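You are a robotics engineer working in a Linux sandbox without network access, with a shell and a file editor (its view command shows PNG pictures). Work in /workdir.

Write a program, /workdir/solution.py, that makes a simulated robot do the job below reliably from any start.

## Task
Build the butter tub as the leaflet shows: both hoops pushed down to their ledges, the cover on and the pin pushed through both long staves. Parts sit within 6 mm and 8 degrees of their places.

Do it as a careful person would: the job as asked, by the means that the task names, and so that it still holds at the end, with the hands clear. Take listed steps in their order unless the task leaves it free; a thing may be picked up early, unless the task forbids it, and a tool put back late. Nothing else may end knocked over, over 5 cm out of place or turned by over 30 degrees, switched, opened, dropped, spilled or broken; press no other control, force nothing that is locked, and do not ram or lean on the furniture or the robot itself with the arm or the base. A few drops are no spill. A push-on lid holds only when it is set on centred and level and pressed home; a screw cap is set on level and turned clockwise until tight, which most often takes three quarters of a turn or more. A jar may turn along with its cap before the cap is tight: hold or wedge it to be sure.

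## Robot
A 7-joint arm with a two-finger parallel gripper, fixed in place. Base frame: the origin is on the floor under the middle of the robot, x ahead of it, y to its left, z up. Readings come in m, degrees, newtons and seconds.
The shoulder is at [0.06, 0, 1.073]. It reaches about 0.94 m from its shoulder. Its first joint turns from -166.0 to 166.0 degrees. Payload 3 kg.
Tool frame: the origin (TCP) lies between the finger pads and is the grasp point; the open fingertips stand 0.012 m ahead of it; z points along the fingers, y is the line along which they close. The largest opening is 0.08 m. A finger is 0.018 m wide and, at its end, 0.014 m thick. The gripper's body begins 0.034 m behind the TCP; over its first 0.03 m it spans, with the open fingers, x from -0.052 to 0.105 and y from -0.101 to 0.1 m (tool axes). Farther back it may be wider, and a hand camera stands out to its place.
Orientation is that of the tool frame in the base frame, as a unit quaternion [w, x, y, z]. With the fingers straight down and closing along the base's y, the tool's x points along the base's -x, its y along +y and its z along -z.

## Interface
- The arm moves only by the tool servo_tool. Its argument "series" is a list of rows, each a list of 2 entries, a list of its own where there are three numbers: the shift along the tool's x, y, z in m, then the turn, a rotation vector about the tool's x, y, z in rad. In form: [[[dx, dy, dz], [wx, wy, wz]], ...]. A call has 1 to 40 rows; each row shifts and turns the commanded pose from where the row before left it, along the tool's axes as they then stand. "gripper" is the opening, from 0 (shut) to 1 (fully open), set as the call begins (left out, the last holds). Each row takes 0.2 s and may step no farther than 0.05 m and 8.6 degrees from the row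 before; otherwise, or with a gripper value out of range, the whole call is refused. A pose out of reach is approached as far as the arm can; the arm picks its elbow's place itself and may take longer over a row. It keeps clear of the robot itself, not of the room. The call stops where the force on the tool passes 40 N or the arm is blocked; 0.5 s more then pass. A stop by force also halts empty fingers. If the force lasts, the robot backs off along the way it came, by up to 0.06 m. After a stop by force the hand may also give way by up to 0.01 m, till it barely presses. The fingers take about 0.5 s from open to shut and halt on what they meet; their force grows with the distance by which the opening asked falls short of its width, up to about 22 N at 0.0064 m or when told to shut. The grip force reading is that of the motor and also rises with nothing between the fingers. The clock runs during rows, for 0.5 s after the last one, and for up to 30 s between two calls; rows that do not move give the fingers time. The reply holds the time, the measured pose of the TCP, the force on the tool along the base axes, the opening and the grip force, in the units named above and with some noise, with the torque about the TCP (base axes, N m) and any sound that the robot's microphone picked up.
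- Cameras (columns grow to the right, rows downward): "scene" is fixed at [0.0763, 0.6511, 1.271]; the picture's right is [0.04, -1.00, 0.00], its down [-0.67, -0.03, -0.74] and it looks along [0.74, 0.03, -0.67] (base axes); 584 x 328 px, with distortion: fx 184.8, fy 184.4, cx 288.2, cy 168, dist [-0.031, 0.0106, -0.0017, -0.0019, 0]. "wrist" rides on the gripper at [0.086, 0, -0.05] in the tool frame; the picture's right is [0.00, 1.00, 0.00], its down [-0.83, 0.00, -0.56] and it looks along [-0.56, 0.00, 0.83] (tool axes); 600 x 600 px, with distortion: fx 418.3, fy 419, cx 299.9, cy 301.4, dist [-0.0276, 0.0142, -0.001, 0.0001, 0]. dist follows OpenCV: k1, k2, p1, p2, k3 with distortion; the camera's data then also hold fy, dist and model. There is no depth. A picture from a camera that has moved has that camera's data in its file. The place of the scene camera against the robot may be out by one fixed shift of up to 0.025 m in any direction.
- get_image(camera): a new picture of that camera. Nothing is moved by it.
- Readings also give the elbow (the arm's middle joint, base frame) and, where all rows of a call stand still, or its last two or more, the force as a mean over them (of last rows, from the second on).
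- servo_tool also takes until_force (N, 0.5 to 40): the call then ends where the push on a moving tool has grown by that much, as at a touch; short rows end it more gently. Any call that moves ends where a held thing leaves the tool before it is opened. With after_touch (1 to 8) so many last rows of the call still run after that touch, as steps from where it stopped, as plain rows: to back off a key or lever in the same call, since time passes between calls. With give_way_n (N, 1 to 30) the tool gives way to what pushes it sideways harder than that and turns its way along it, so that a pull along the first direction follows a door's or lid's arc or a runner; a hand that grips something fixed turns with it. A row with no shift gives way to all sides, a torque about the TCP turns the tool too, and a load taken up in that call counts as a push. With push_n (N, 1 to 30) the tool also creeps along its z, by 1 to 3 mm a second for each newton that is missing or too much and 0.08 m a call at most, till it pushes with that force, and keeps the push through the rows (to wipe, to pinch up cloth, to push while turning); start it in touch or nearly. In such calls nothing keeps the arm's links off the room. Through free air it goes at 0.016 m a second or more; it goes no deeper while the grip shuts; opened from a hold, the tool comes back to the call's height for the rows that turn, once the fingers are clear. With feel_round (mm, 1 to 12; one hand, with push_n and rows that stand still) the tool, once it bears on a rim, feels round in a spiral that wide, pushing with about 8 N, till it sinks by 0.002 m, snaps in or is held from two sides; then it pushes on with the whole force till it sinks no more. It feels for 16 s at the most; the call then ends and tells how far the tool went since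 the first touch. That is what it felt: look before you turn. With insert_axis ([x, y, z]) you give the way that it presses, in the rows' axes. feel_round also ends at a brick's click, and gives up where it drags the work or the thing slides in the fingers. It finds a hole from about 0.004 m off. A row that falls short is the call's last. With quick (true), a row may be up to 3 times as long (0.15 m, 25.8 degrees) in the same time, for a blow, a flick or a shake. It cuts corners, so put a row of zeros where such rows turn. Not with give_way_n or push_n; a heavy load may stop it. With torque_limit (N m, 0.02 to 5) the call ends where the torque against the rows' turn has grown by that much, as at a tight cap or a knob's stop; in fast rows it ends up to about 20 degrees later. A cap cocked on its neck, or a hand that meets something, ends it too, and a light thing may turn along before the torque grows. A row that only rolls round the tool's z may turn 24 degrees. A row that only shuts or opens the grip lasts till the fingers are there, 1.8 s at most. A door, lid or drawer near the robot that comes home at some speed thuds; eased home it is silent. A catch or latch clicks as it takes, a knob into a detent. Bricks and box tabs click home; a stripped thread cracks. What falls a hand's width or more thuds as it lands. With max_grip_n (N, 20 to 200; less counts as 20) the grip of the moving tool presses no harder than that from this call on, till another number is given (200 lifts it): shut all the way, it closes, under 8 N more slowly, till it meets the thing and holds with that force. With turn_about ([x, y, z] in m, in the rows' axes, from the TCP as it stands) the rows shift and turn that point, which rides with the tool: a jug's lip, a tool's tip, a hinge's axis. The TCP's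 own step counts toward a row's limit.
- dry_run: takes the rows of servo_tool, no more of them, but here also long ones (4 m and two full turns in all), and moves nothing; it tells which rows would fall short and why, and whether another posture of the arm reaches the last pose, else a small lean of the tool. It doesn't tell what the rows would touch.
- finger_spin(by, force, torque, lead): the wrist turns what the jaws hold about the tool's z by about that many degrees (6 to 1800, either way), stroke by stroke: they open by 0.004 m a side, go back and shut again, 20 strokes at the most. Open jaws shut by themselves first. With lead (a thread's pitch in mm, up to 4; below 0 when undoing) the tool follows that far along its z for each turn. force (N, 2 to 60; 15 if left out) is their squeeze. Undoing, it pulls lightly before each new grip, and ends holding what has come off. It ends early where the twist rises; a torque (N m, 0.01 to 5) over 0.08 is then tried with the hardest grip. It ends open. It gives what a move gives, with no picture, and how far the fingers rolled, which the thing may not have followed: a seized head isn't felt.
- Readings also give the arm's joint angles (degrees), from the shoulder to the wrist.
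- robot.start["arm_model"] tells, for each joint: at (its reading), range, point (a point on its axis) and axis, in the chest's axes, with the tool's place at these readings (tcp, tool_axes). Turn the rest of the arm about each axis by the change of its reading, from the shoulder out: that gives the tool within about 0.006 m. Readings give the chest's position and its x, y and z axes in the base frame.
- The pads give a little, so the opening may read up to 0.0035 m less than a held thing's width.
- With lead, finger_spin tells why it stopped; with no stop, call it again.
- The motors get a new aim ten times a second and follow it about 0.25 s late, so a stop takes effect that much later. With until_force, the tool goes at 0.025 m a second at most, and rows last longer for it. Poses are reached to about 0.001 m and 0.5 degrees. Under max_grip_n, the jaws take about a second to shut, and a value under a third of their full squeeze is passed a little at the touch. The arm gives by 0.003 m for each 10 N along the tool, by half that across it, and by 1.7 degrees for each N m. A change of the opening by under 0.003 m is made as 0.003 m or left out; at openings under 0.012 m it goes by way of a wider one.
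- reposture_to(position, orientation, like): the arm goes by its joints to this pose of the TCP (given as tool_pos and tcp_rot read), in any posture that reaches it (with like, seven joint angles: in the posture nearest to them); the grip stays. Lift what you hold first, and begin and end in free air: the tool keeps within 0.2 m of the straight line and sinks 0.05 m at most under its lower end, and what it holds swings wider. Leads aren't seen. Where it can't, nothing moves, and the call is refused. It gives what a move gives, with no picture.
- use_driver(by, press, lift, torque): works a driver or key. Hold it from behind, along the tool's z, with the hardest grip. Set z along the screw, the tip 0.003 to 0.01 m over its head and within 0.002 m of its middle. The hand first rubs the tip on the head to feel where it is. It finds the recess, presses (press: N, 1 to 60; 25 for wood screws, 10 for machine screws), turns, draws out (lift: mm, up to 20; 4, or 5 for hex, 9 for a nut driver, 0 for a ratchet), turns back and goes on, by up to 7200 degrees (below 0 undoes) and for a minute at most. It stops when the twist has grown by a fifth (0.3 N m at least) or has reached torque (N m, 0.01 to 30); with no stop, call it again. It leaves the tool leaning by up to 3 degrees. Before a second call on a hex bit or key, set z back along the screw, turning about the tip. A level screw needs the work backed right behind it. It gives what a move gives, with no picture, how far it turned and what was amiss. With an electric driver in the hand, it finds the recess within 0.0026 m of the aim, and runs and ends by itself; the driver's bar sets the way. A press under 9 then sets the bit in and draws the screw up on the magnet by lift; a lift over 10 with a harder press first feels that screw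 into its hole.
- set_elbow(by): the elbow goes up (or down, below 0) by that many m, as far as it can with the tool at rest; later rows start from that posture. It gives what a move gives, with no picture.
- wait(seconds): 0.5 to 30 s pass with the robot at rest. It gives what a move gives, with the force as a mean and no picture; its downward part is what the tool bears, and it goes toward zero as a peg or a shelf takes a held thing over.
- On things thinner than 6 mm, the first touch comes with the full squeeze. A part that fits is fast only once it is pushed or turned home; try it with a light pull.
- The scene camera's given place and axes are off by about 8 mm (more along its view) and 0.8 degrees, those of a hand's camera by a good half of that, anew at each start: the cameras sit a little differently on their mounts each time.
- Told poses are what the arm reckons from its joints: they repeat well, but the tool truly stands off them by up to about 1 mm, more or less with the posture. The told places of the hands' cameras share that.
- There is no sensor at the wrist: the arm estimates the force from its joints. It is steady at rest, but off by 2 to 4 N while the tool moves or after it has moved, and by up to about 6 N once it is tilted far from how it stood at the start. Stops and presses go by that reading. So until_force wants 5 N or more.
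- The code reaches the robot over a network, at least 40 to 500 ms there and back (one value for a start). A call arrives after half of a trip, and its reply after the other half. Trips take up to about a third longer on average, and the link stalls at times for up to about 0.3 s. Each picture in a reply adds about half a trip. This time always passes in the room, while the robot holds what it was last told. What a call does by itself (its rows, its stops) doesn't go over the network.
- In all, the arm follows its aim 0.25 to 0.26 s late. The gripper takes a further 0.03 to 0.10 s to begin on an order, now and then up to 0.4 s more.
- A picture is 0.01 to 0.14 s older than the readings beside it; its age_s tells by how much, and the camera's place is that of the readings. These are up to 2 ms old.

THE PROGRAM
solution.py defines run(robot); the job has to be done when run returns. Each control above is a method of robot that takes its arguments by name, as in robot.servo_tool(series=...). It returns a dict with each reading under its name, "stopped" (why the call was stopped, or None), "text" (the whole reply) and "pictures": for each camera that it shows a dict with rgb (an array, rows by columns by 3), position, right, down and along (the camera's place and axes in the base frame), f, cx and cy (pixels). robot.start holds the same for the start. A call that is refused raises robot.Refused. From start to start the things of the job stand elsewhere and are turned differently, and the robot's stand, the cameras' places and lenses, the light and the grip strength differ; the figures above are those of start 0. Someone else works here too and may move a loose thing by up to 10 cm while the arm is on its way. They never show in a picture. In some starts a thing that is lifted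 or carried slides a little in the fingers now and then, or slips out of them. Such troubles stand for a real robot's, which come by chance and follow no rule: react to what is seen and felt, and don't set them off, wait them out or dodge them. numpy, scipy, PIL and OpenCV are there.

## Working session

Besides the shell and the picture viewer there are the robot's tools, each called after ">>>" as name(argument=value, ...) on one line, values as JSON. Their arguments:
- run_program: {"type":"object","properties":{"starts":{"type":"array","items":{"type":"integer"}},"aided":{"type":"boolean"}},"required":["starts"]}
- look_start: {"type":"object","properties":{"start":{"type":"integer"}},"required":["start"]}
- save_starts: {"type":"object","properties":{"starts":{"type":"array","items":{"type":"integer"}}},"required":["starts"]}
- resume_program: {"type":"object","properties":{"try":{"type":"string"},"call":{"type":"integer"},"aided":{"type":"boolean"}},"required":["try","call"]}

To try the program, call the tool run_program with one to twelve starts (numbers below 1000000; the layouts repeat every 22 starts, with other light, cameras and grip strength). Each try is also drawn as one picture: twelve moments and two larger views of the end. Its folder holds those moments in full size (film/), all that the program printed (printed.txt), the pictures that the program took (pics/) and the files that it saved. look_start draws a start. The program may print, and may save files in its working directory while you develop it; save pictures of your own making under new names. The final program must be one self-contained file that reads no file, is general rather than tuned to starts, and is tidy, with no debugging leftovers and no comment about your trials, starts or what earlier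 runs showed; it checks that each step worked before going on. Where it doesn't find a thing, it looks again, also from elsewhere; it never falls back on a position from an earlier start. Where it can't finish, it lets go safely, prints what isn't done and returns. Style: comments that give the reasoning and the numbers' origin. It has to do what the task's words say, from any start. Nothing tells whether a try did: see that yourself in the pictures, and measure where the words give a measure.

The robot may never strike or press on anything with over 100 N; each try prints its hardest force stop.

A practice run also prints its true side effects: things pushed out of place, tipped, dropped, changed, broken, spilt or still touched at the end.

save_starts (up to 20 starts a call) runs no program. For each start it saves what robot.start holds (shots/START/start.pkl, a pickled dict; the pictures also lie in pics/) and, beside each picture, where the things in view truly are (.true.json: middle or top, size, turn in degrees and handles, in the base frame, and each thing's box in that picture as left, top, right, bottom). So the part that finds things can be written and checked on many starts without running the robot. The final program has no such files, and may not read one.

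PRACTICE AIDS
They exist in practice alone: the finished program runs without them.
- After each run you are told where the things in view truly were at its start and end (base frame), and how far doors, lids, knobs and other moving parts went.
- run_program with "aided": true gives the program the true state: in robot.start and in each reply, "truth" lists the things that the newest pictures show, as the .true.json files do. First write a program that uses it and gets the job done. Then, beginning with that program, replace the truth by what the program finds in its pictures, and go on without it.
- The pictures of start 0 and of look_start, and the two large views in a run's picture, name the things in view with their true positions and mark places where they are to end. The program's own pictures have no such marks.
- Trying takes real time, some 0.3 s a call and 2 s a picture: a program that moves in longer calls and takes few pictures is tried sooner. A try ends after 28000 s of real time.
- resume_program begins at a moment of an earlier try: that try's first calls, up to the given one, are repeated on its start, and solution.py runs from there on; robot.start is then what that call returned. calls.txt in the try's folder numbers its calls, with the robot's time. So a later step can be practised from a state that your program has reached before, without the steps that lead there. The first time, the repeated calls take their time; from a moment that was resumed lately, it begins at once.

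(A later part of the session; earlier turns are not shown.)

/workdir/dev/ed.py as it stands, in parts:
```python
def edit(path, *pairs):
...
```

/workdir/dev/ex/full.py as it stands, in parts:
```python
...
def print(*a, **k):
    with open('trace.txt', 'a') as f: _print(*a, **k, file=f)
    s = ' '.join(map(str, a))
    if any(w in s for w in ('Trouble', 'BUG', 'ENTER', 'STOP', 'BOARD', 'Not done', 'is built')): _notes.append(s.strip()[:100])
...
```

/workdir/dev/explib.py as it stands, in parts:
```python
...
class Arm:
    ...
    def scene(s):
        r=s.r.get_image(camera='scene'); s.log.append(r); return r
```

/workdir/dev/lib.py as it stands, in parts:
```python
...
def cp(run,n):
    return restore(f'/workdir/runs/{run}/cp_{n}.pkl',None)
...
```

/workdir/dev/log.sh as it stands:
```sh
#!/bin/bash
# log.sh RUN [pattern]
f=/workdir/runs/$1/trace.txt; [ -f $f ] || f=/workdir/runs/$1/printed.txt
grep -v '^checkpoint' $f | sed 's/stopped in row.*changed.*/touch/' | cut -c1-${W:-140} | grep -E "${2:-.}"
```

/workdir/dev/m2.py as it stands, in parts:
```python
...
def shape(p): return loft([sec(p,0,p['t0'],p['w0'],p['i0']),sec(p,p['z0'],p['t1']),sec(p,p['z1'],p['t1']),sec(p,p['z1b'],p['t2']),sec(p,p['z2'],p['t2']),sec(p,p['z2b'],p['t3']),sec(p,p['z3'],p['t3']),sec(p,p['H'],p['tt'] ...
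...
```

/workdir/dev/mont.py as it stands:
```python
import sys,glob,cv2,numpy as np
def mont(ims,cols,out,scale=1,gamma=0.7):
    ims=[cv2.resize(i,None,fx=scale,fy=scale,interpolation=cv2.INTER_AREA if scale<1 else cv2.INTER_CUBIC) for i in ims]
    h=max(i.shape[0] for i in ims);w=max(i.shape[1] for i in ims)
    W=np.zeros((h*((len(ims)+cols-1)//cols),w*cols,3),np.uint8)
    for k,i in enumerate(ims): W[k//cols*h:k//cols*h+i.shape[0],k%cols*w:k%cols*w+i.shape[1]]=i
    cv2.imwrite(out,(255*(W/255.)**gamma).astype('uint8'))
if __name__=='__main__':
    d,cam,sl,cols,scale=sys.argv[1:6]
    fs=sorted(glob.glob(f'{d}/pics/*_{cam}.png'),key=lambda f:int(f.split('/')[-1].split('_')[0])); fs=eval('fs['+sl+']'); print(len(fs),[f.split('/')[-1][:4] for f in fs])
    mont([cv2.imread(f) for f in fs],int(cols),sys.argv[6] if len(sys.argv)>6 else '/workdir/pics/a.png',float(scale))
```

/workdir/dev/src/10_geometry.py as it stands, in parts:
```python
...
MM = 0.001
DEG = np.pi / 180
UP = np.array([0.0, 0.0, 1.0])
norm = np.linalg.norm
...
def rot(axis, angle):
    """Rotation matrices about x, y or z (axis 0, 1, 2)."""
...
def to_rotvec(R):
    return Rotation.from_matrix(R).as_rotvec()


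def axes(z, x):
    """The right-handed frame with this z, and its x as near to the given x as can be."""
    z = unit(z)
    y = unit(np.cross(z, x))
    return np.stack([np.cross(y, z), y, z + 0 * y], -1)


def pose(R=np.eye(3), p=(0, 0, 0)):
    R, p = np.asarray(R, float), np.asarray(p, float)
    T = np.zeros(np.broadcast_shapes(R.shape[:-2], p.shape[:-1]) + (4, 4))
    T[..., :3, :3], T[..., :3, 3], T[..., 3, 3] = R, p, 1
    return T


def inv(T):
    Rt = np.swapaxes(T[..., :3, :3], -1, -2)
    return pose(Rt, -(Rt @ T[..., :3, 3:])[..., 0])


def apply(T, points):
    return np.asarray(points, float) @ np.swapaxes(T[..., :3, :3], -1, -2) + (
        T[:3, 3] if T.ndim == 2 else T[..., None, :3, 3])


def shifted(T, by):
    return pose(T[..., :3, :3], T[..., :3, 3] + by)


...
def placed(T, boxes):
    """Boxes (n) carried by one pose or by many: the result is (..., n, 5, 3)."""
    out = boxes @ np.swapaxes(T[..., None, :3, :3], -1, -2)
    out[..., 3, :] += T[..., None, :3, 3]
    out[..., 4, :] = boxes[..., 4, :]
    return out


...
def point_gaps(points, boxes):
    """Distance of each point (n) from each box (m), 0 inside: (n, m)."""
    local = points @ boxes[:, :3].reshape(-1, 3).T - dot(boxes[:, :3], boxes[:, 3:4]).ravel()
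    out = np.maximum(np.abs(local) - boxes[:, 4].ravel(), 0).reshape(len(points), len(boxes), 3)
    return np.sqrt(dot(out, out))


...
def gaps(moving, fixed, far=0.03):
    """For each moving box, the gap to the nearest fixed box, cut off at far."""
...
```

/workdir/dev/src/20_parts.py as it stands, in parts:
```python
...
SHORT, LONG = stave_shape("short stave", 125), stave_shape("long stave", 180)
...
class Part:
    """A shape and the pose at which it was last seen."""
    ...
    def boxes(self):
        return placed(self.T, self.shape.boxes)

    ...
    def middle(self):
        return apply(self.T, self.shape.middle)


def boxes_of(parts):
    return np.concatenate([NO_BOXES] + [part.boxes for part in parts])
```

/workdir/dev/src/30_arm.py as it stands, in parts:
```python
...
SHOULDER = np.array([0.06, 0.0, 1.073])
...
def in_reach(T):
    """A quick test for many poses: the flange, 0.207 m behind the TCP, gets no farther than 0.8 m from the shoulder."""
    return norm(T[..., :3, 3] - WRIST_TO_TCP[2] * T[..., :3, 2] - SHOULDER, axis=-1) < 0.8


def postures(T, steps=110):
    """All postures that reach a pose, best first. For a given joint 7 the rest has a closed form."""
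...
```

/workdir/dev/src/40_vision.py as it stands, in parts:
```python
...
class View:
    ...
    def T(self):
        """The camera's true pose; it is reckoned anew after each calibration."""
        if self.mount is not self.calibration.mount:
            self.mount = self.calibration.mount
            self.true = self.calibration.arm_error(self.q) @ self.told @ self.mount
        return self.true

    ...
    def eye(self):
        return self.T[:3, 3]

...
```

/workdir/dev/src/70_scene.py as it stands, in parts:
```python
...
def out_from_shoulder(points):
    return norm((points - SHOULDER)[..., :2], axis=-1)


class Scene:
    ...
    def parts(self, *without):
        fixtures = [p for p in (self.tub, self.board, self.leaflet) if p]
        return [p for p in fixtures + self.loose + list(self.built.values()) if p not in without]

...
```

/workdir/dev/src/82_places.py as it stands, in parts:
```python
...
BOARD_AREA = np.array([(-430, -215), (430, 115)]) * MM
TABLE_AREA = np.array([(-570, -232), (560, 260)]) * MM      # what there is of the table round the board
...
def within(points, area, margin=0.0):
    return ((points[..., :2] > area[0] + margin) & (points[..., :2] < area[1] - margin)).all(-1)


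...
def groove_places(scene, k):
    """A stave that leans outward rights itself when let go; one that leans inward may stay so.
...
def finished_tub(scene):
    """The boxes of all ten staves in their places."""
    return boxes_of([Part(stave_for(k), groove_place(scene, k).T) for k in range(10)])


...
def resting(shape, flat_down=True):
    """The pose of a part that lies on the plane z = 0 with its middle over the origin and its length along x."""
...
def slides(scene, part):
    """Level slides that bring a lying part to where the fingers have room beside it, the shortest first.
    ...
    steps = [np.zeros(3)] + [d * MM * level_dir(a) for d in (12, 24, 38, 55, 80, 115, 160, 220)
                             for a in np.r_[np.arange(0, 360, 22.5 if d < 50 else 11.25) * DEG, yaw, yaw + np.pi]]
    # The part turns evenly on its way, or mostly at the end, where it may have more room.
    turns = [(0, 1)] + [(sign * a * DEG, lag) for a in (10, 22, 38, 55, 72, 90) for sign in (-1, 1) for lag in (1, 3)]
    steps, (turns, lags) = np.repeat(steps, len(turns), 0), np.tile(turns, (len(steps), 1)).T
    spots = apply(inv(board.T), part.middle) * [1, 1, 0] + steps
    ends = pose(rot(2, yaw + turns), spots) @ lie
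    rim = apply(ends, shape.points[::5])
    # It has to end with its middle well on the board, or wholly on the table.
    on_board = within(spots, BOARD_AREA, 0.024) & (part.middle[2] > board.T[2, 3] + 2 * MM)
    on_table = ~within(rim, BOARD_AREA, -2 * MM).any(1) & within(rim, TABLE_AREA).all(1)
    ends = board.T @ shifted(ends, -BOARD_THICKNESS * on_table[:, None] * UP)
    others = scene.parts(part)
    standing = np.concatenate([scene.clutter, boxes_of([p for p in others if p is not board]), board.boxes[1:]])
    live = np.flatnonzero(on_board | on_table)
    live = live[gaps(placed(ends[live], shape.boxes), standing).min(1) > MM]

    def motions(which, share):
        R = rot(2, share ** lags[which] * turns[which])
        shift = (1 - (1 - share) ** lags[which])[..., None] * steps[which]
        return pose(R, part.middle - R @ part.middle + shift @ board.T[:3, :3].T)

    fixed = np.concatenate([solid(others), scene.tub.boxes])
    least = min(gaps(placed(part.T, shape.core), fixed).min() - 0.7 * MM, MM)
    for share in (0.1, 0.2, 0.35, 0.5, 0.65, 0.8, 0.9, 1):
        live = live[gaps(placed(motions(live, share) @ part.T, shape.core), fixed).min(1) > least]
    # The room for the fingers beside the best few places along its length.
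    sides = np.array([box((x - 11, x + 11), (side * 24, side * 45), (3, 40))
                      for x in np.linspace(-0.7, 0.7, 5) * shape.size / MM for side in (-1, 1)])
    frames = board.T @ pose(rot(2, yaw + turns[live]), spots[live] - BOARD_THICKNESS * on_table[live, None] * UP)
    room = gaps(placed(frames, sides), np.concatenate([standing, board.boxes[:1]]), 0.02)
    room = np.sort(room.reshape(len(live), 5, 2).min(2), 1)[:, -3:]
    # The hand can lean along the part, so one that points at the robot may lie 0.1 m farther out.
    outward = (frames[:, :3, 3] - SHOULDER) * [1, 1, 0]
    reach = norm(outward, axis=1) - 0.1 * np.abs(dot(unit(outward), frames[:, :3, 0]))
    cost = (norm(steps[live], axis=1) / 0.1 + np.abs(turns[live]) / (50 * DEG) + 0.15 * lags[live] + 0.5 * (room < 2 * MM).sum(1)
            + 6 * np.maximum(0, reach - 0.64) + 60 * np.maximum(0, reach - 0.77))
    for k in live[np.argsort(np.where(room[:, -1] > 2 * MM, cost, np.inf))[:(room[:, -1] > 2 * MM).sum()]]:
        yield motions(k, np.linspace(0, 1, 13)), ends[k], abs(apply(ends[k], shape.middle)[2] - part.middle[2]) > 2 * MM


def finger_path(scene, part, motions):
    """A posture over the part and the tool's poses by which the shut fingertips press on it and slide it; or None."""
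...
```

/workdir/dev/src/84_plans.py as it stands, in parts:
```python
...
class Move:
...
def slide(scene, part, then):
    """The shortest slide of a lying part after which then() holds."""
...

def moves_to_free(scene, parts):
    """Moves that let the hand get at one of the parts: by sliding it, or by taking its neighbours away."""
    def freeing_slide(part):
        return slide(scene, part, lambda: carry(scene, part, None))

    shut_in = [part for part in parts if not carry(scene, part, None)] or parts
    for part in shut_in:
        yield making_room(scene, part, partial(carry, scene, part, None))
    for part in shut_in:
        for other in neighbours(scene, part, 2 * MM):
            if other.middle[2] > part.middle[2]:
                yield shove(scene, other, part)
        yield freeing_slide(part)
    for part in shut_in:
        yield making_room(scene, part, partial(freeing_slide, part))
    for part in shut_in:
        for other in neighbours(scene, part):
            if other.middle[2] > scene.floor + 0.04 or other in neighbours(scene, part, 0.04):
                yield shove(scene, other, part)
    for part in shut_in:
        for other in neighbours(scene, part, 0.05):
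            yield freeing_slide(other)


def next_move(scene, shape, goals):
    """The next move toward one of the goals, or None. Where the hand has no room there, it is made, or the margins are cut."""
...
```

View /workdir/pics/a.png

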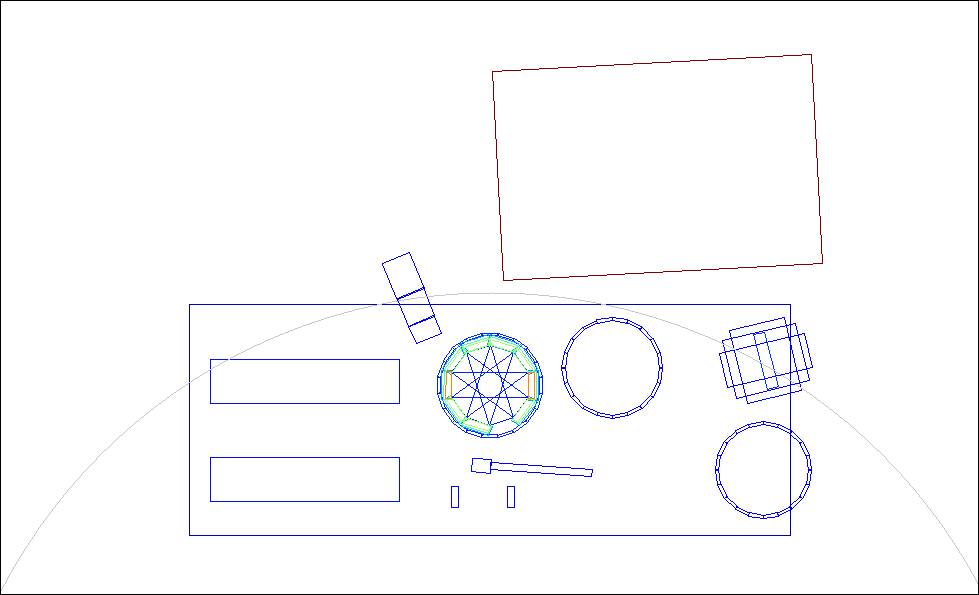

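```bash
cd /workdir/dev; cat src/10_geometry.py | sed -n 1,186p; sed -n 1,219p src/20_parts.py | grep -n "AREA\|RACK\|class \|def " ; cat ed.py
```

```text
from contextlib import contextmanager
from dataclasses import dataclass
from functools import cached_property, lru_cache, partial
from itertools import product

import cv2
import numpy as np
from scipy.spatial.transform import Rotation

# ------------------------------------------------------------------ geometry
# Lengths are in m and angles in rad unless a name says otherwise. A pose is a
# 4 x 4 matrix. A box is a 5 x 3 array: its three axes, its middle, its half sizes.

MM = 0.001
DEG = np.pi / 180
UP = np.array([0.0, 0.0, 1.0])
norm = np.linalg.norm


def unit(v):
    v = np.asarray(v, float)
    return v / (norm(v, axis=-1, keepdims=True) + 1e-12)


def dot(a, b):
    return np.einsum("...i,...i->...", a, b)


def rot(axis, angle):
    """Rotation matrices about x, y or z (axis 0, 1, 2)."""
    angle = np.asarray(angle, float)
    i, j = (axis + 1) % 3, (axis + 2) % 3
    R = np.zeros(angle.shape + (3, 3))
    R[..., axis, axis] = 1
    R[..., i, i] = R[..., j, j] = np.cos(angle)
    R[..., j, i] = np.sin(angle)
    R[..., i, j] = -R[..., j, i]
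    return R


def from_rotvec(w):
    return Rotation.from_rotvec(w).as_matrix()


def to_rotvec(R):
    return Rotation.from_matrix(R).as_rotvec()


def axes(z, x):
    """The right-handed frame with this z, and its x as near to the given x as can be."""
    z = unit(z)
    y = unit(np.cross(z, x))
    return np.stack([np.cross(y, z), y, z + 0 * y], -1)


def pose(R=np.eye(3), p=(0, 0, 0)):
    R, p = np.asarray(R, float), np.asarray(p, float)
    T = np.zeros(np.broadcast_shapes(R.shape[:-2], p.shape[:-1]) + (4, 4))
    T[..., :3, :3], T[..., :3, 3], T[..., 3, 3] = R, p, 1
    return T


def inv(T):
    Rt = np.swapaxes(T[..., :3, :3], -1, -2)
    return pose(Rt, -(Rt @ T[..., :3, 3:])[..., 0])


def apply(T, points):
    return np.asarray(points, float) @ np.swapaxes(T[..., :3, :3], -1, -2) + (
        T[:3, 3] if T.ndim == 2 else T[..., None, :3, 3])


def shifted(T, by):
    return pose(T[..., :3, :3], T[..., :3, 3] + by)


def heading(v):
    return np.arctan2(v[..., 1], v[..., 0])


def level_dir(angle):
    return rot(2, angle)[..., 0]


def angle_between(a, b):
    return np.arccos(np.clip(dot(unit(a), unit(b)), -1, 1))


def apart(A, B):
    """Distance and angle between two poses."""
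    return norm(A[:3, 3] - B[:3, 3]), norm(to_rotvec(A[:3, :3].T @ B[:3, :3]))


def close_to(A, B, distance, angle):
    return bool(np.all(np.less(apart(A, B), (distance, angle))))


def between(A, B, step, turn):
    """Poses on the straight way from A to B (A left out), at most step and turn apart."""
    w = to_rotvec(A[:3, :3].T @ B[:3, :3])
    way = B[:3, 3] - A[:3, 3]
    n = int(max(1, np.ceil(norm(way) / step), np.ceil(norm(w) / turn)))
    f = np.arange(1, n + 1)[:, None] / n
    return pose(A[:3, :3] @ from_rotvec(f * w), A[:3, 3] + f * way)


def box(x, y, z):
    """A box from its spans along x, y and z in mm."""
    lo, hi = np.sort(np.array([x, y, z], float).T, 0) * MM
    return np.vstack([np.eye(3), (lo + hi) / 2, (hi - lo) / 2])


def placed(T, boxes):
    """Boxes (n) carried by one pose or by many: the result is (..., n, 5, 3)."""
    out = boxes @ np.swapaxes(T[..., None, :3, :3], -1, -2)
    out[..., 3, :] += T[..., None, :3, 3]
    out[..., 4, :] = boxes[..., 4, :]
    return out


def grown(boxes, by):
    out = boxes.copy()
    out[..., 4, :] += by
    return out


SIGNS = np.array([[x, y, z] for x in (-1, 1) for y in (-1, 1) for z in (-1, 1)], float)
NO_BOXES = np.zeros((0, 5, 3))


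def corners(boxes):
    return boxes[..., 3:4, :] + (SIGNS * boxes[..., 4:5, :]) @ boxes[..., :3, :]


def point_gaps(points, boxes):
    """Distance of each point (n) from each box (m), 0 inside: (n, m)."""
    local = points @ boxes[:, :3].reshape(-1, 3).T - dot(boxes[:, :3], boxes[:, 3:4]).ravel()
    out = np.maximum(np.abs(local) - boxes[:, 4].ravel(), 0).reshape(len(points), len(boxes), 3)
    return np.sqrt(dot(out, out))


def pair_gaps(a, b):
    """Gap between boxes a[i] and b[i] by the 15 separating axes; below 0 where they overlap."""
    R = a[:, :3] @ np.swapaxes(b[:, :3], 1, 2)
    A = np.abs(R)
    t = dot(a[:, :3], (b[:, 3] - a[:, 3])[:, None])
    ha, hb = a[:, 4], b[:, 4]
    best = np.maximum((np.abs(t) - ha - dot(A, hb[:, None])).max(1),
                      (np.abs((t[:, None] @ R)[:, 0]) - hb - (ha[:, None] @ A)[:, 0]).max(1))
    i, j = [1, 2, 0], [2, 0, 1]
    reach = np.abs(t[:, j, None] * R[:, i] - t[:, i, None] * R[:, j])
    width = (ha[:, i, None] * A[:, j] + ha[:, j, None] * A[:, i]
             + hb[:, None, i] * A[:, :, j] + hb[:, None, j] * A[:, :, i])
    length = np.sqrt(np.maximum(1 - R * R, 0))
    crossed = np.where(length > 0.05, (reach - width) / np.maximum(length, 0.05), -np.inf)
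    return np.maximum(best, crossed.max((1, 2)))


def gaps(moving, fixed, far=0.03):
    """For each moving box, the gap to the nearest fixed box, cut off at far."""
    flat = moving.reshape(-1, 5, 3)
    out = np.full(len(flat), float(far))
    for s in range(0, len(flat), 4000):
        a = flat[s:s + 4000]
        reach = norm(a[:, 4], axis=1) + far
        lo, hi = (a[:, 3] - reach[:, None]).min(0), (a[:, 3] + reach[:, None]).max(0)
        span = (np.abs(fixed[:, :3]) * fixed[:, 4, :, None]).sum(1)
        b = fixed[((fixed[:, 3] + span > lo) & (fixed[:, 3] - span < hi)).all(1)]
        i, j = np.nonzero(point_gaps(a[:, 3], b) < reach[:, None])
        if len(i):
            np.minimum.at(out, s + i, pair_gaps(a[i], b[j]))
    return out.reshape(moving.shape[:-2])


def hidden(eye, points, boxes):
    """Which points have one of the boxes between them and the eye."""
    if not len(boxes) or not len(points):
        return np.zeros(len(points), bool)
    start = dot(boxes[:, :3], eye - boxes[:, 3:4])
    way = ((points - eye) @ boxes[:, :3].reshape(-1, 3).T).reshape(len(points), -1, 3)
    way = 1 / np.where(np.abs(way) < 1e-9, 1e-9, way)
    mid, half = -start * way, boxes[:, 4] * np.abs(way)
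    enter, leave = (mid - half).max(2), (mid + half).min(2)
    return ((enter < leave) & (enter < 1) & (leave > 0)).any(1)


5:def loft(rings, caps=True):
16:def outline(ring, z, inward=False):
24:def circle(radius, n=48, phase=0.0):
28:def rectangle(x, y):
32:def at_height(ring, z):
36:def carried(T, edges):
40:def ring_boxes(inner, outer, z, n=20):
46:def disc_boxes(apothem, z, n=10):
53:class Shape:
56:    def __init__(self, name, edges, boxes, core=NO_BOXES, step=0.006):
77:def stave_shape(name, height):
79:    def section(z, thick, cut=0.0, inner=0.0):
116:def crown_shape(stave, free_sides):
124:def hoop_shape(name, inner):
135:def cover_shape():
150:def pin_shape():
158:def bottom_shape(rim):
167:def board_shape(rim):
171:    for y in RACK_ROWS:
172:        edges.append(outline(rectangle((-400, -130), (y - 31, y + 31)), RACK_HEIGHT))
173:        boxes.append(box((-400, -130), (y - 31, y + 31), (0, RACK_HEIGHT)))
174:        edges += [outline(rectangle((x - 8, x + 8), (y - 23.5, y + 23.5)), RACK_HEIGHT, inward=True)
175:                  for x in RACK_SLOTS]
178:    ends = np.r_[-400, np.add.outer(RACK_SLOTS, (-8, 8)).ravel(), -130].reshape(-1, 2)
179:    core = [box(x, (y - 31, y + 31), (0, RACK_HEIGHT)) for x in ends for y in RACK_ROWS]
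180:    core += [box((-400, -130), (y + s * 23.5, y + s * 31), (0, RACK_HEIGHT)) for s in (-1, 1) for y in RACK_ROWS]
186:RACK_ROWS, RACK_SLOTS, RACK_HEIGHT = (5, -135), (-375, -320, -265, -210, -155), 21.5
192:BOARD, RACKS = board_shape(rim=True), board_shape(rim=False)
196:class Part:
199:    def __init__(self, shape, T, score=0.0):
208:    def boxes(self):
212:    def middle(self):
216:def boxes_of(parts):
def edit(path, *pairs):
    s=open('/workdir/dev/'+path).read()
    for old,new in pairs:
        if isinstance(old,tuple):
            i=s.index(old[0]); j=s.index(old[1],i) if old[1] else len(s); s=s[:i]+new+s[j:]
        else:
            assert old in s,(path,old); s=s.replace(old,new)
    open('/workdir/dev/'+path,'w').write(s)
```

```bash
cd /workdir/dev; sed -n 183,219p src/20_parts.py; cat > cov.py <<'E'
# coverage of lying staves: can the planner get at them?
from lib import *
from scipy.optimize import minimize
def settle(s,shape,x,y,yaw,flat):
    base=pose(rot(2,yaw),(x,y,0))@resting(shape,flat); m=apply(base,shape.middle)
    pts=np.concatenate([shape.points, apply(np.eye(4),np.array([(0,yy,zz) for yy in np.linspace(-.017,.017,5) for zz in np.linspace(0,shape.height,25)]))])
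    def T_of(a): 
        R=rot(2,yaw)@rot(1,a[0])@rot(0,a[1])@rot(2,-yaw); return pose(R,m-R@m)@base
    def lift(a):
        P=apply(T_of(a),pts); g=np.where(within(P,BOARD_AREA),0,-0.01); return (g-P[:,2]).max()
    best=min(product(np.arange(-9,9.1,0.5)*DEG,np.arange(-24,24.1,2)*DEG),key=lift)
    return s.board.T@shifted(T_of(best),lift(best)*UP)
def last_stave_scene(run):
    L=sorted(int(f.split('_')[-1][:-4]) for f in glob.glob(f'/workdir/runs/{run}/cp_*.pkl'))
    for n in L:
        j=cp(run,n)
        if len(j.scene.built)>=9: return n
if __name__=='__main__':
    rng=np.random.default_rng(int(sys.argv[1])); runs=sys.argv[3:]; N=int(sys.argv[2])
    at={r:last_stave_scene(r) for r in runs}
    for it in range(N):
        run=runs[it%len(runs)]; s=cp(run,at[run]).scene; s.loose=[p for p in s.loose if p.shape is not SHORT]
        while True:
            x,y,yaw,flat=rng.uniform(-.56,-.05),rng.uniform(-.2,.18),rng.uniform(0,2*np.pi),rng.random()<.5
            part=Part(SHORT,settle(s,SHORT,x,y,yaw,flat),0.8)
            if gaps(part.boxes,np.concatenate([s.board.boxes[1:],boxes_of(s.parts(s.board))])).min()>0.002: break
        if os.environ.get('ONLY') and str(it) not in os.environ['ONLY'].split(','): continue
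        s.loose.append(part); k=[k for k in range(10) if k not in s.built][0]; goals=groove_places(s,k); log=[]; t=time.time()
        ok=False
        for step in range(6):
            mv=next_move(s,SHORT,goals)
            if not mv: break
            e=apply(inv(s.board.T),apply(mv.end,mv.part.shape.middle))*1e3
            log.append(('' if mv.part is part else mv.part.shape.name+' ')+('carry' if mv.plan else 'slide')+'(%.0f,%.0f)'%tuple(e[:2]))
            if mv.plan and mv.part is part and (mv.plan[1].place.name is not None or not mv.plan[1].place.lying): ok=True; break
            if not mv.plan: mv.part.slides.append(mv.end)
            mv.part.T=mv.end
        sh=apply(inv(s.board.T),SHOULDER)
        print(it,'ok  ' if ok else 'FAIL',run[4:],'(%.0f,%.0f) yaw %.0f flat %d reach %.2f'%(x*1e3,y*1e3,yaw/DEG,flat,np.hypot(x-sh[0],y-sh[1])),' '.join(log),'%.0fs'%(time.time()-t),flush=True)
E
R="040_start15 040_start16 040_start18 040_start19 040_start20 040_start21"
(timeout 550 python cov.py 1 100 $R > cov1.txt 2>&1 &) ; timeout 550 python cov.py 2 100 $R > cov2.txt 2>&1; wc -l cov1.txt cov2.txt; grep -h FAIL cov1.txt cov2.txt
```

```text
    return Shape("board", edges, boxes + rests, grown(np.array(boxes[:1] + core), -MM), step=0.012)


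RACK_ROWS, RACK_SLOTS, RACK_HEIGHT = (5, -135), (-375, -320, -265, -210, -155), 21.5
BOARD_THICKNESS = 0.010
HOLE_HEIGHT, HOLE_RADIUS = 0.158, 0.0062
SHORT, LONG = stave_shape("short stave", 125), stave_shape("long stave", 180)
LIGHT_HOOP, DARK_HOOP = hoop_shape("light hoop", 66.6), hoop_shape("dark hoop", 63.6)
BOTTOM, FLOOR = bottom_shape(rim=True), bottom_shape(rim=False)
BOARD, RACKS = board_shape(rim=True), board_shape(rim=False)
COVER, PIN = cover_shape(), pin_shape()


class Part:
    """A shape and the pose at which it was last seen."""

    def __init__(self, shape, T, score=0.0):
        self.shape, self.T, self.score = shape, T, score
        self.gain = self.lead = self.shown = 0.0
        self.failed = []        # grasps that did not hold, as tool poses in the part's frame
        self.slides = []        # the poses to which it was to be slid since it was last carried
        self.shoves = 0         # how often it was moved only to make room
        self.doubts = 0         # how many close looks running did not bear it out

    @property
    def boxes(self):
        return placed(self.T, self.shape.boxes)

    @property
    def middle(self):
        return apply(self.T, self.shape.middle)


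def boxes_of(parts):
    return np.concatenate([NO_BOXES] + [part.boxes for part in parts])


  100 cov1.txt
  100 cov2.txt
  200 total
2 FAIL start18 (-478,169) yaw 186 flat 1 reach 0.96  4s
8 FAIL start18 (-124,127) yaw 316 flat 1 reach 0.80  22s
56 FAIL start18 (-67,177) yaw 15 flat 0 reach 0.84  9s
8 FAIL start18 (-550,117) yaw 36 flat 1 reach 0.95  5s
39 FAIL start19 (-553,145) yaw 85 flat 1 reach 0.93  5s
51 FAIL start19 (-557,92) yaw 50 flat 0 reach 0.89  6s
66 FAIL start15 (-463,175) yaw 223 flat 1 reach 0.89  9s
80 FAIL start18 (-122,162) yaw 322 flat 0 reach 0.83  16s
86 FAIL start18 (-425,152) yaw 208 flat 1 reach 0.92  4s
98 FAIL start18 (-554,150) yaw 211 flat 1 reach 0.98  5s
```

```bash
cd /workdir/dev; cat > e1.py <<'E'
from ed import edit
edit('src/82_places.py',
('''    # It has to end with its middle well on the board, or wholly on the table.
''','''    # It has to end with its middle well on the board, or wholly on the table. One that lies across the board's edge may stay so.
'''),
('''    others = scene.parts(part)
    standing = np.concatenate([scene.clutter, boxes_of([p for p in others if p is not board]), board.boxes[1:]])
    live = np.flatnonzero(on_board | on_table)
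    live = live[gaps(placed(ends[live], shape.boxes), standing).min(1) > MM]

    def motions(which, share):
        R = rot(2, share ** lags[which] * turns[which])
        shift = (1 - (1 - share) ** lags[which])[..., None] * steps[which]
        return pose(R, part.middle - R @ part.middle + shift @ board.T[:3, :3].T)

''','''
    def motions(which, share):
        R = rot(2, share ** lags[which] * turns[which])
        shift = (1 - (1 - share) ** lags[which])[..., None] * steps[which]
        return pose(R, part.middle - R @ part.middle + shift @ board.T[:3, :3].T)

    on_edge = ~on_board & ~on_table & within(rim, TABLE_AREA).all(1) & (0 < within(rim[0], BOARD_AREA).mean() < 0.7)
    ends[on_edge] = motions(on_edge, 1) @ part.T
    others = scene.parts(part)
    standing = np.concatenate([scene.clutter, boxes_of([p for p in others if p is not board]), board.boxes[1:]])
    live = np.flatnonzero(on_board | on_table | on_edge)
    live = live[gaps(placed(ends[live], shape.boxes), standing).min(1) > MM]
'''),
)
edit('src/84_plans.py',
('''    shut_in = [part for part''','''    def slide_to_the_open(part):
        before = openness(scene, part)
        return slide(scene, part, lambda: openness(scene, part) > before + 0.015)

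    shut_in = [part for part'''),
('''            yield freeing_slide(other)
''','''            yield freeing_slide(other)
    yield from map(slide_to_the_open, shut_in)
'''),
('''def moves_to_free(scene, parts):''','''def openness(scene, part):
    """How far a part lies from the tall things, less how far it lies beyond easy reach."""
    tall = np.concatenate([finished_tub(scene), boxes_of(filter(None, [scene.leaflet]))])
    return min(point_gaps(part.middle[None], tall).min(), 0.2) - max(0, out_from_shoulder(part.middle) - 0.7)


def moves_to_free(scene, parts):'''),
)
E
python e1.py; R="040_start15 040_start16 040_start18 040_start19 040_start20 040_start21"
(ONLY=2,8,56 python cov.py 1 100 $R > cov1b.txt 2>&1 &) ; ONLY=8,39,51,66,80,86,98 python cov.py 2 100 $R; cat cov1b.txt; grep -c slide cov1.txt cov2.txt
```

```text
8 FAIL start18 (-550,117) yaw 36 flat 1 reach 0.95  8s
39 FAIL start19 (-553,145) yaw 85 flat 1 reach 0.93  9s
51 FAIL start19 (-557,92) yaw 50 flat 0 reach 0.89  10s
66 FAIL start15 (-463,175) yaw 223 flat 1 reach 0.89  15s
80 ok   start18 (-122,162) yaw 322 flat 0 reach 0.83 slide(-202,162) carry(-320,-135) 11s
86 FAIL start18 (-425,152) yaw 208 flat 1 reach 0.92  5s
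98 FAIL start18 (-554,150) yaw 211 flat 1 reach 0.98  8s
2 FAIL start18 (-478,169) yaw 186 flat 1 reach 0.96  7s
8 ok   start18 (-124,127) yaw 316 flat 1 reach 0.80 slide(-124,127) slide(-148,127) carry(-155,-135) 11s
56 FAIL start18 (-67,177) yaw 15 flat 0 reach 0.84  13s
cov1.txt:15
cov2.txt:19
```

```bash
cd /workdir/dev; cat > t4.py <<'E'
from cov import *
for run,x,y,yaw,flat in (('040_start19',-557,92,50,0),('040_start15',-463,175,223,1),('040_start18',-425,152,208,1),('040_start19',-553,145,85,1)):
    s=cp(run,last_stave_scene(run)).scene; s.loose=[p for p in s.loose if p.shape is not SHORT]
    part=Part(SHORT,settle(s,SHORT,x/1e3,y/1e3,yaw*DEG,flat),0.8); s.loose.append(part)
    L=list(slides(s,part)); print(run,len(L),apply(inv(s.board.T),SHOULDER),[out_from_shoulder(apply(part.T,z*UP)).round(3) for z in (0.01,0.03,0.117)])
    for m,e,k in L[:3]: print('  ',apply(inv(s.board.T),apply(e,SHORT.middle)),round(to_rotvec(m[-1,:3,:3])[2]/DEG),k,bool(finger_path(s,part,m)))
for lean in (0,18,32,44,55,65):
  out=[]
  for roll in range(0,360,45):
    best=0
    for r in np.arange(0.75,1.0,0.005):
        way=np.array([np.sin(lean*DEG),0,-np.cos(lean*DEG)]); T=pose(axes(way,(-1,0,-.01))@rot(2,roll*DEG),SHOULDER+[r,0,-0.33])
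        if in_reach(T) and len(postures(T)): best=r
    out.append(round(float(best),3))
  print(lean,out)
E
python t4.py
```

```text
040_start19 773 [ 0.0535 -0.5576  0.3436] [np.float64(0.887), np.float64(0.888), np.float64(0.9)]
   [-0.4931 -0.0036 -0.0039] 0 False False
   [-0.5004  0.0354 -0.0039] 22 False False
   [-0.4905  0.0476 -0.0039] 22 False False
040_start15 1805 [-0.0483 -0.607   0.3433] [np.float64(0.9), np.float64(0.894), np.float64(0.873)]
   [-0.4485  0.1399 -0.003 ] 38 False False
   [-0.4786  0.0965 -0.003 ] 22 False False
   [-0.4737  0.1211 -0.003 ] 38 False False
040_start18 1382 [ 0.0023 -0.6577  0.3432] [np.float64(0.917), np.float64(0.916), np.float64(0.917)]
   [-0.5063  0.0707 -0.003 ] 90 False False
   [-0.2681  0.1832 -0.003 ] 72 False False
   [-0.4816  0.0954 -0.003 ] 90 False False
040_start19 723 [ 0.0535 -0.5576  0.3436] [np.float64(0.893), np.float64(0.906), np.float64(0.967)]
   [-0.4964  0.0884 -0.003 ] 10 False False
   [-0.5086  0.0785 -0.003 ] 10 False False
   [-0.4865  0.1006 -0.003 ] 10 False False
0 [0.79, 0.79, 0.79, 0.765, 0.79, 0.79, 0.79, 0.79]
18 [0.845, 0.845, 0.845, 0.83, 0.845, 0.845, 0.845, 0.845]
32 [0.87, 0.87, 0.87, 0.865, 0.87, 0.87, 0.87, 0.87]
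44 [0.88, 0.88, 0.88, 0.875, 0.88, 0.88, 0.88, 0.88]
55 [0.875, 0.875, 0.875, 0.875, 0.875, 0.875, 0.875, 0.875]
65 [0.855, 0.855, 0.855, 0.855, 0.855, 0.855, 0.855, 0.855]
```

```bash
cd /workdir/dev; cat > e1.py <<'E'
from ed import edit
edit('src/82_places.py',
('''            + 6 * np.maximum(0, reach - 0.64) + 60 * np.maximum(0, reach - 0.77))''',
'''            + 6 * np.maximum(0, reach - 0.64) + 60 * np.maximum(0, reach - 0.77)
            + 15 * np.maximum(0, 0.17 - norm(frames[:, :3, 3] - scene.tub.middle, axis=1)))'''))
E
python e1.py; W=170 ./log.sh 040_start19 | grep -n -B14 -A14 "BOARD moved" | head -120;  W=170 ./log.sh 040_start20 | grep -n -B4 -A6 "BOARD moved" | head -60
```

```text
171-   held s0.69   [694 t1032 c110] in hand gap 38.8 True [-0.4 -0.   0.2] [ 0.   0.  -0.2]
172-[697 t1039 c111] MOVE short stave (-265,-134,63) up [-0.  0.  1.] -> 9 (49,-40,68) c1.5
173-   update short stave True s0.68 2 [ 0.1 -0.  -0.2] [-0.  -0.3  0.3]
174-  take w8 at [  4.  -4. 121.] way [ 0.    0.1  -0.99] down -0.99 
175-   glance [ 0.1 -0.1  0.1]
176-   held s0.73   [714 t1062 c112] in hand gap 6.8 True [-0.4 -0.5 -1.5] [0.4 0.1 1.1]
177-   held s0.73   [717 t1066 c112] in hand gap 6.8 True [ 0.  -0.1  0.3] [-0.2  0.2 -0.1]
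178-   tub True s0.67 [-0.   0.4  0. ] [ 0.   0.  -0.1]
179-   feel short 3.2 F [ 1.3 -0.5  0.7] touch
180-   tub True s0.55 [-0.4  0.4  0. ] [-0.  -0.   0.1]
181-   tub True s0.58 [ 0. -0. -0.] [-0. -0. -0.]
182-  TUB doubt [] 0:0.58(-1.1,-0.3) 1:0.63(-1.3,-0.8) 2:0.85(-1.1,-0.8) 3:0.35(-0.8,1.6) 4:0.41(-7.2,-3.7) 5:0.73(-0.8,0.6) 6:0.70(-1.3,0.9) 9:0.57(-0.7,-0.6)
183-  STRAIGHTEN 4 [ 1.6 -3.3 -0.5] [ 0.1 -4.7  3. ]
184-[735 t1099 c115] MOVE short stave (141,-137,6) up [-1.   -0.06 -0.07] -> None (-85,-125,6) c5.0
185:   BOARD moved [-5.8  0.1 -0. ] [ 0.  -0.  -0.1]
186-   update short stave True s0.76 2 [-0.7 -0.5  6. ] [-0.   0.1 -1.7]
187-[743 t1110 c115] Trouble: seen closely, the short stave cannot be taken as planned
188-[743 t1110 c118] MOVE short stave (240,-175,4) up [-1.   -0.   -0.09] -> None (265,-150,6) c4.3
189-   update short stave True s0.77 2 [-1.1  2.9 -4.5] [-0.2 -1.2 -4.6]
190-  take w40 at [-6.  0. 61.] way [0.91 0.   0.42] down -0.93 shallow
191-   glance [0.1 0.  0. ]
192-   feel short 1.3 F [ 2.7 -0.2  1.7] touch
193-   held s0.79   [760 t1135 c119] in hand gap 38.8 True [-0.2 -0.3 -0.3] [-0.1  0.1 -0. ]
194-   held s0.73   [766 t1144 c119] in hand gap 38.8 True [ 0.1  0.2 -0.7] [0.1 0.1 0.6]
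195-   feel short 4.9 F [ 2.5 -1.2 -0.1] touch
196-[769 t1152 c120] MOVE short stave (265,-150,7) up [-1.    0.   -0.09] -> None (-265,-135,63) c2.8
197-   update short stave True s0.77 2 [0.8 1.3 0.3] [ 0.2 -0.8 -4.7]
198-  take w40 at [-4. -1. 71.] way [ 0.94  0.08 -0.34] down -0.91 shallow
199-   glance [ 0.1 -0.1  0.1]
200-   held s0.80   [787 t1178 c121] in hand gap 38.4 True [ 0.2 -0.5 -0.1] [ 0.  -0.   0.2]
201-   held s0.71   [793 t1188 c122] in hand gap 38.4 True [-0.8 -0.8  0.3] [-0.   0.1 -0.2]
202:   BOARD moved [5.6 0.2 0. ] [-0.  0.  0.]
203-   feel short 23.0 F [ 2.7 -2.  -1.7] touch
204-  [795 t1192 c122] ENTER FAILED
205-   held s0.67   [798 t1194 c122] in hand gap 38.4 True [-0.1 -0.1  0.1] [-0.1  0.1 -0.1]
206-[801 t1202 c123] MOVE short stave (-265,-135,62) up [0. 0. 1.] -> 7 (-23,-58,68) c0.6
207-   update short stave True s0.72 2 [-0.2  0.4  0.3] [-0.   0.2  0.3]
208-  take w8 at [  4.   0. 111.] way [ 0.   -0.1  -0.99] down -0.99 
209-   glance [ 0.1 -0.   0.1]
210-   held s0.73   [818 t1224 c123] in hand gap 7.2 True [ 0.2  0.1 -0.3] [-0.2 -0.2 -0.5]
211-   held s0.71   [821 t1228 c124] in hand gap 7.2 True [ 1.1  0.2 -0.1] [-0.1 -0.2  0.1]
212-   tub True s0.54 [ 0.5 -0.4 -0. ] [-0.  0.  0.]
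213-   feel short 4.2 F [ 1.2 -0.7 -0.2] touch
214-   tub True s0.51 [-0.   0.3  0. ] [-0.   0.  -0.2]
215-   tub True s0.62 [-0. -0. -0.] [-0.  0.  0.]
216-  TUB doubt [] 0:0.77(-1.0,-0.3) 1:0.70(-1.4,-1.0) 2:0.72(-1.1,-0.4) 3:0.66(-1.1,0.7) 4:0.71(-1.7,-0.1) 5:0.78(-0.8,0.5) 6:0.51(-1.2,-0.7) 7:0.71(-1.0,1.0) 9:0.50(-1.1,-1
79-  take w40 at [13. -0. 71.] way [-0.79  0.03 -0.62] down -0.71 
80-   glance [-0.1 -0.  -0.1]
81-   held s0.81   [349 t492 c55] in hand gap 39.1 True [ 0.4 -0.4  0.1] [ 0.4  0.2 -0.4]
82-   held s0.70   [354 t499 c55] in hand gap 39.1 True [-0.5  0.4  0.4] [0.1 0.1 0.2]
83:   BOARD moved [-1.   3.6 -0. ] [0.  0.  0.6]
84-[357 t507 c56] MOVE short stave (-321,-135,63) up [-0. -0.  1.] -> 6 (-52,-40,67) c1.8
85-   update short stave True s0.80 2 [-0.2  0.3 -0.3] [ 0.  -0.2  0.8]
86-  take w8 at [  4.   4. 121.] way [ 0.   -0.1  -0.99] down -0.99 
87-   glance [-0.1  0.1  0.2]
88-   held s0.68   [374 t528 c57] in hand gap 7.0 True [-1.1  0.5 -0.5] [-0.2  0.2 -1.5]
89-   held s0.68   [380 t539 c57] in hand gap 6.8 True [-0.2 -0.1  1.5] [0.3 0.1 0.2]
--
113-   tub True s0.58 [0.1 0.1 0. ] [ 0.  -0.   0.1]
114-   tub True s0.65 [0. 0. 0.] [ 0. -0.  0.]
115-  TUB doubt [] 0:0.74(-0.8,-0.2) 1:0.71(-1.1,-0.2) 2:0.82(-1.0,-0.5) 3:0.41(-0.5,-0.9) 4:0.51(-0.7,0.2) 5:0.66(-0.3,1.5) 6:0.72(-1.2,0.8) 9:0.71(-1.0,-0.3)
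116-[462 t661 c66] MOVE short stave (-217,-63,7) up [ 1.   -0.01 -0.  ] -> slide 0 (-139,-78,7) cinf
117:   BOARD moved [ 0.6 -3.7  0. ] [ 0.  -0.  -0.5]
118-   update short stave True s0.84 2 [-0.1  0.1 -0.1] [ 0.   0.1 -0.3]
119-   glance [0.1 0.  0.1]
120-   feel short 7.8 F [-0.8 -0.5  1.9] touch
121-   feel short 3.4 F [-2.6  2.4  8. ] None
122-   update short stave True s0.84 2 [-0.4 -0.7  2.3] [-0.3  0.2  0.1]
123-[484 t694 c68] MOVE short stave (-141,-76,7) up [ 1. -0.  0.] -> None (290,-75,7) c3.5
```

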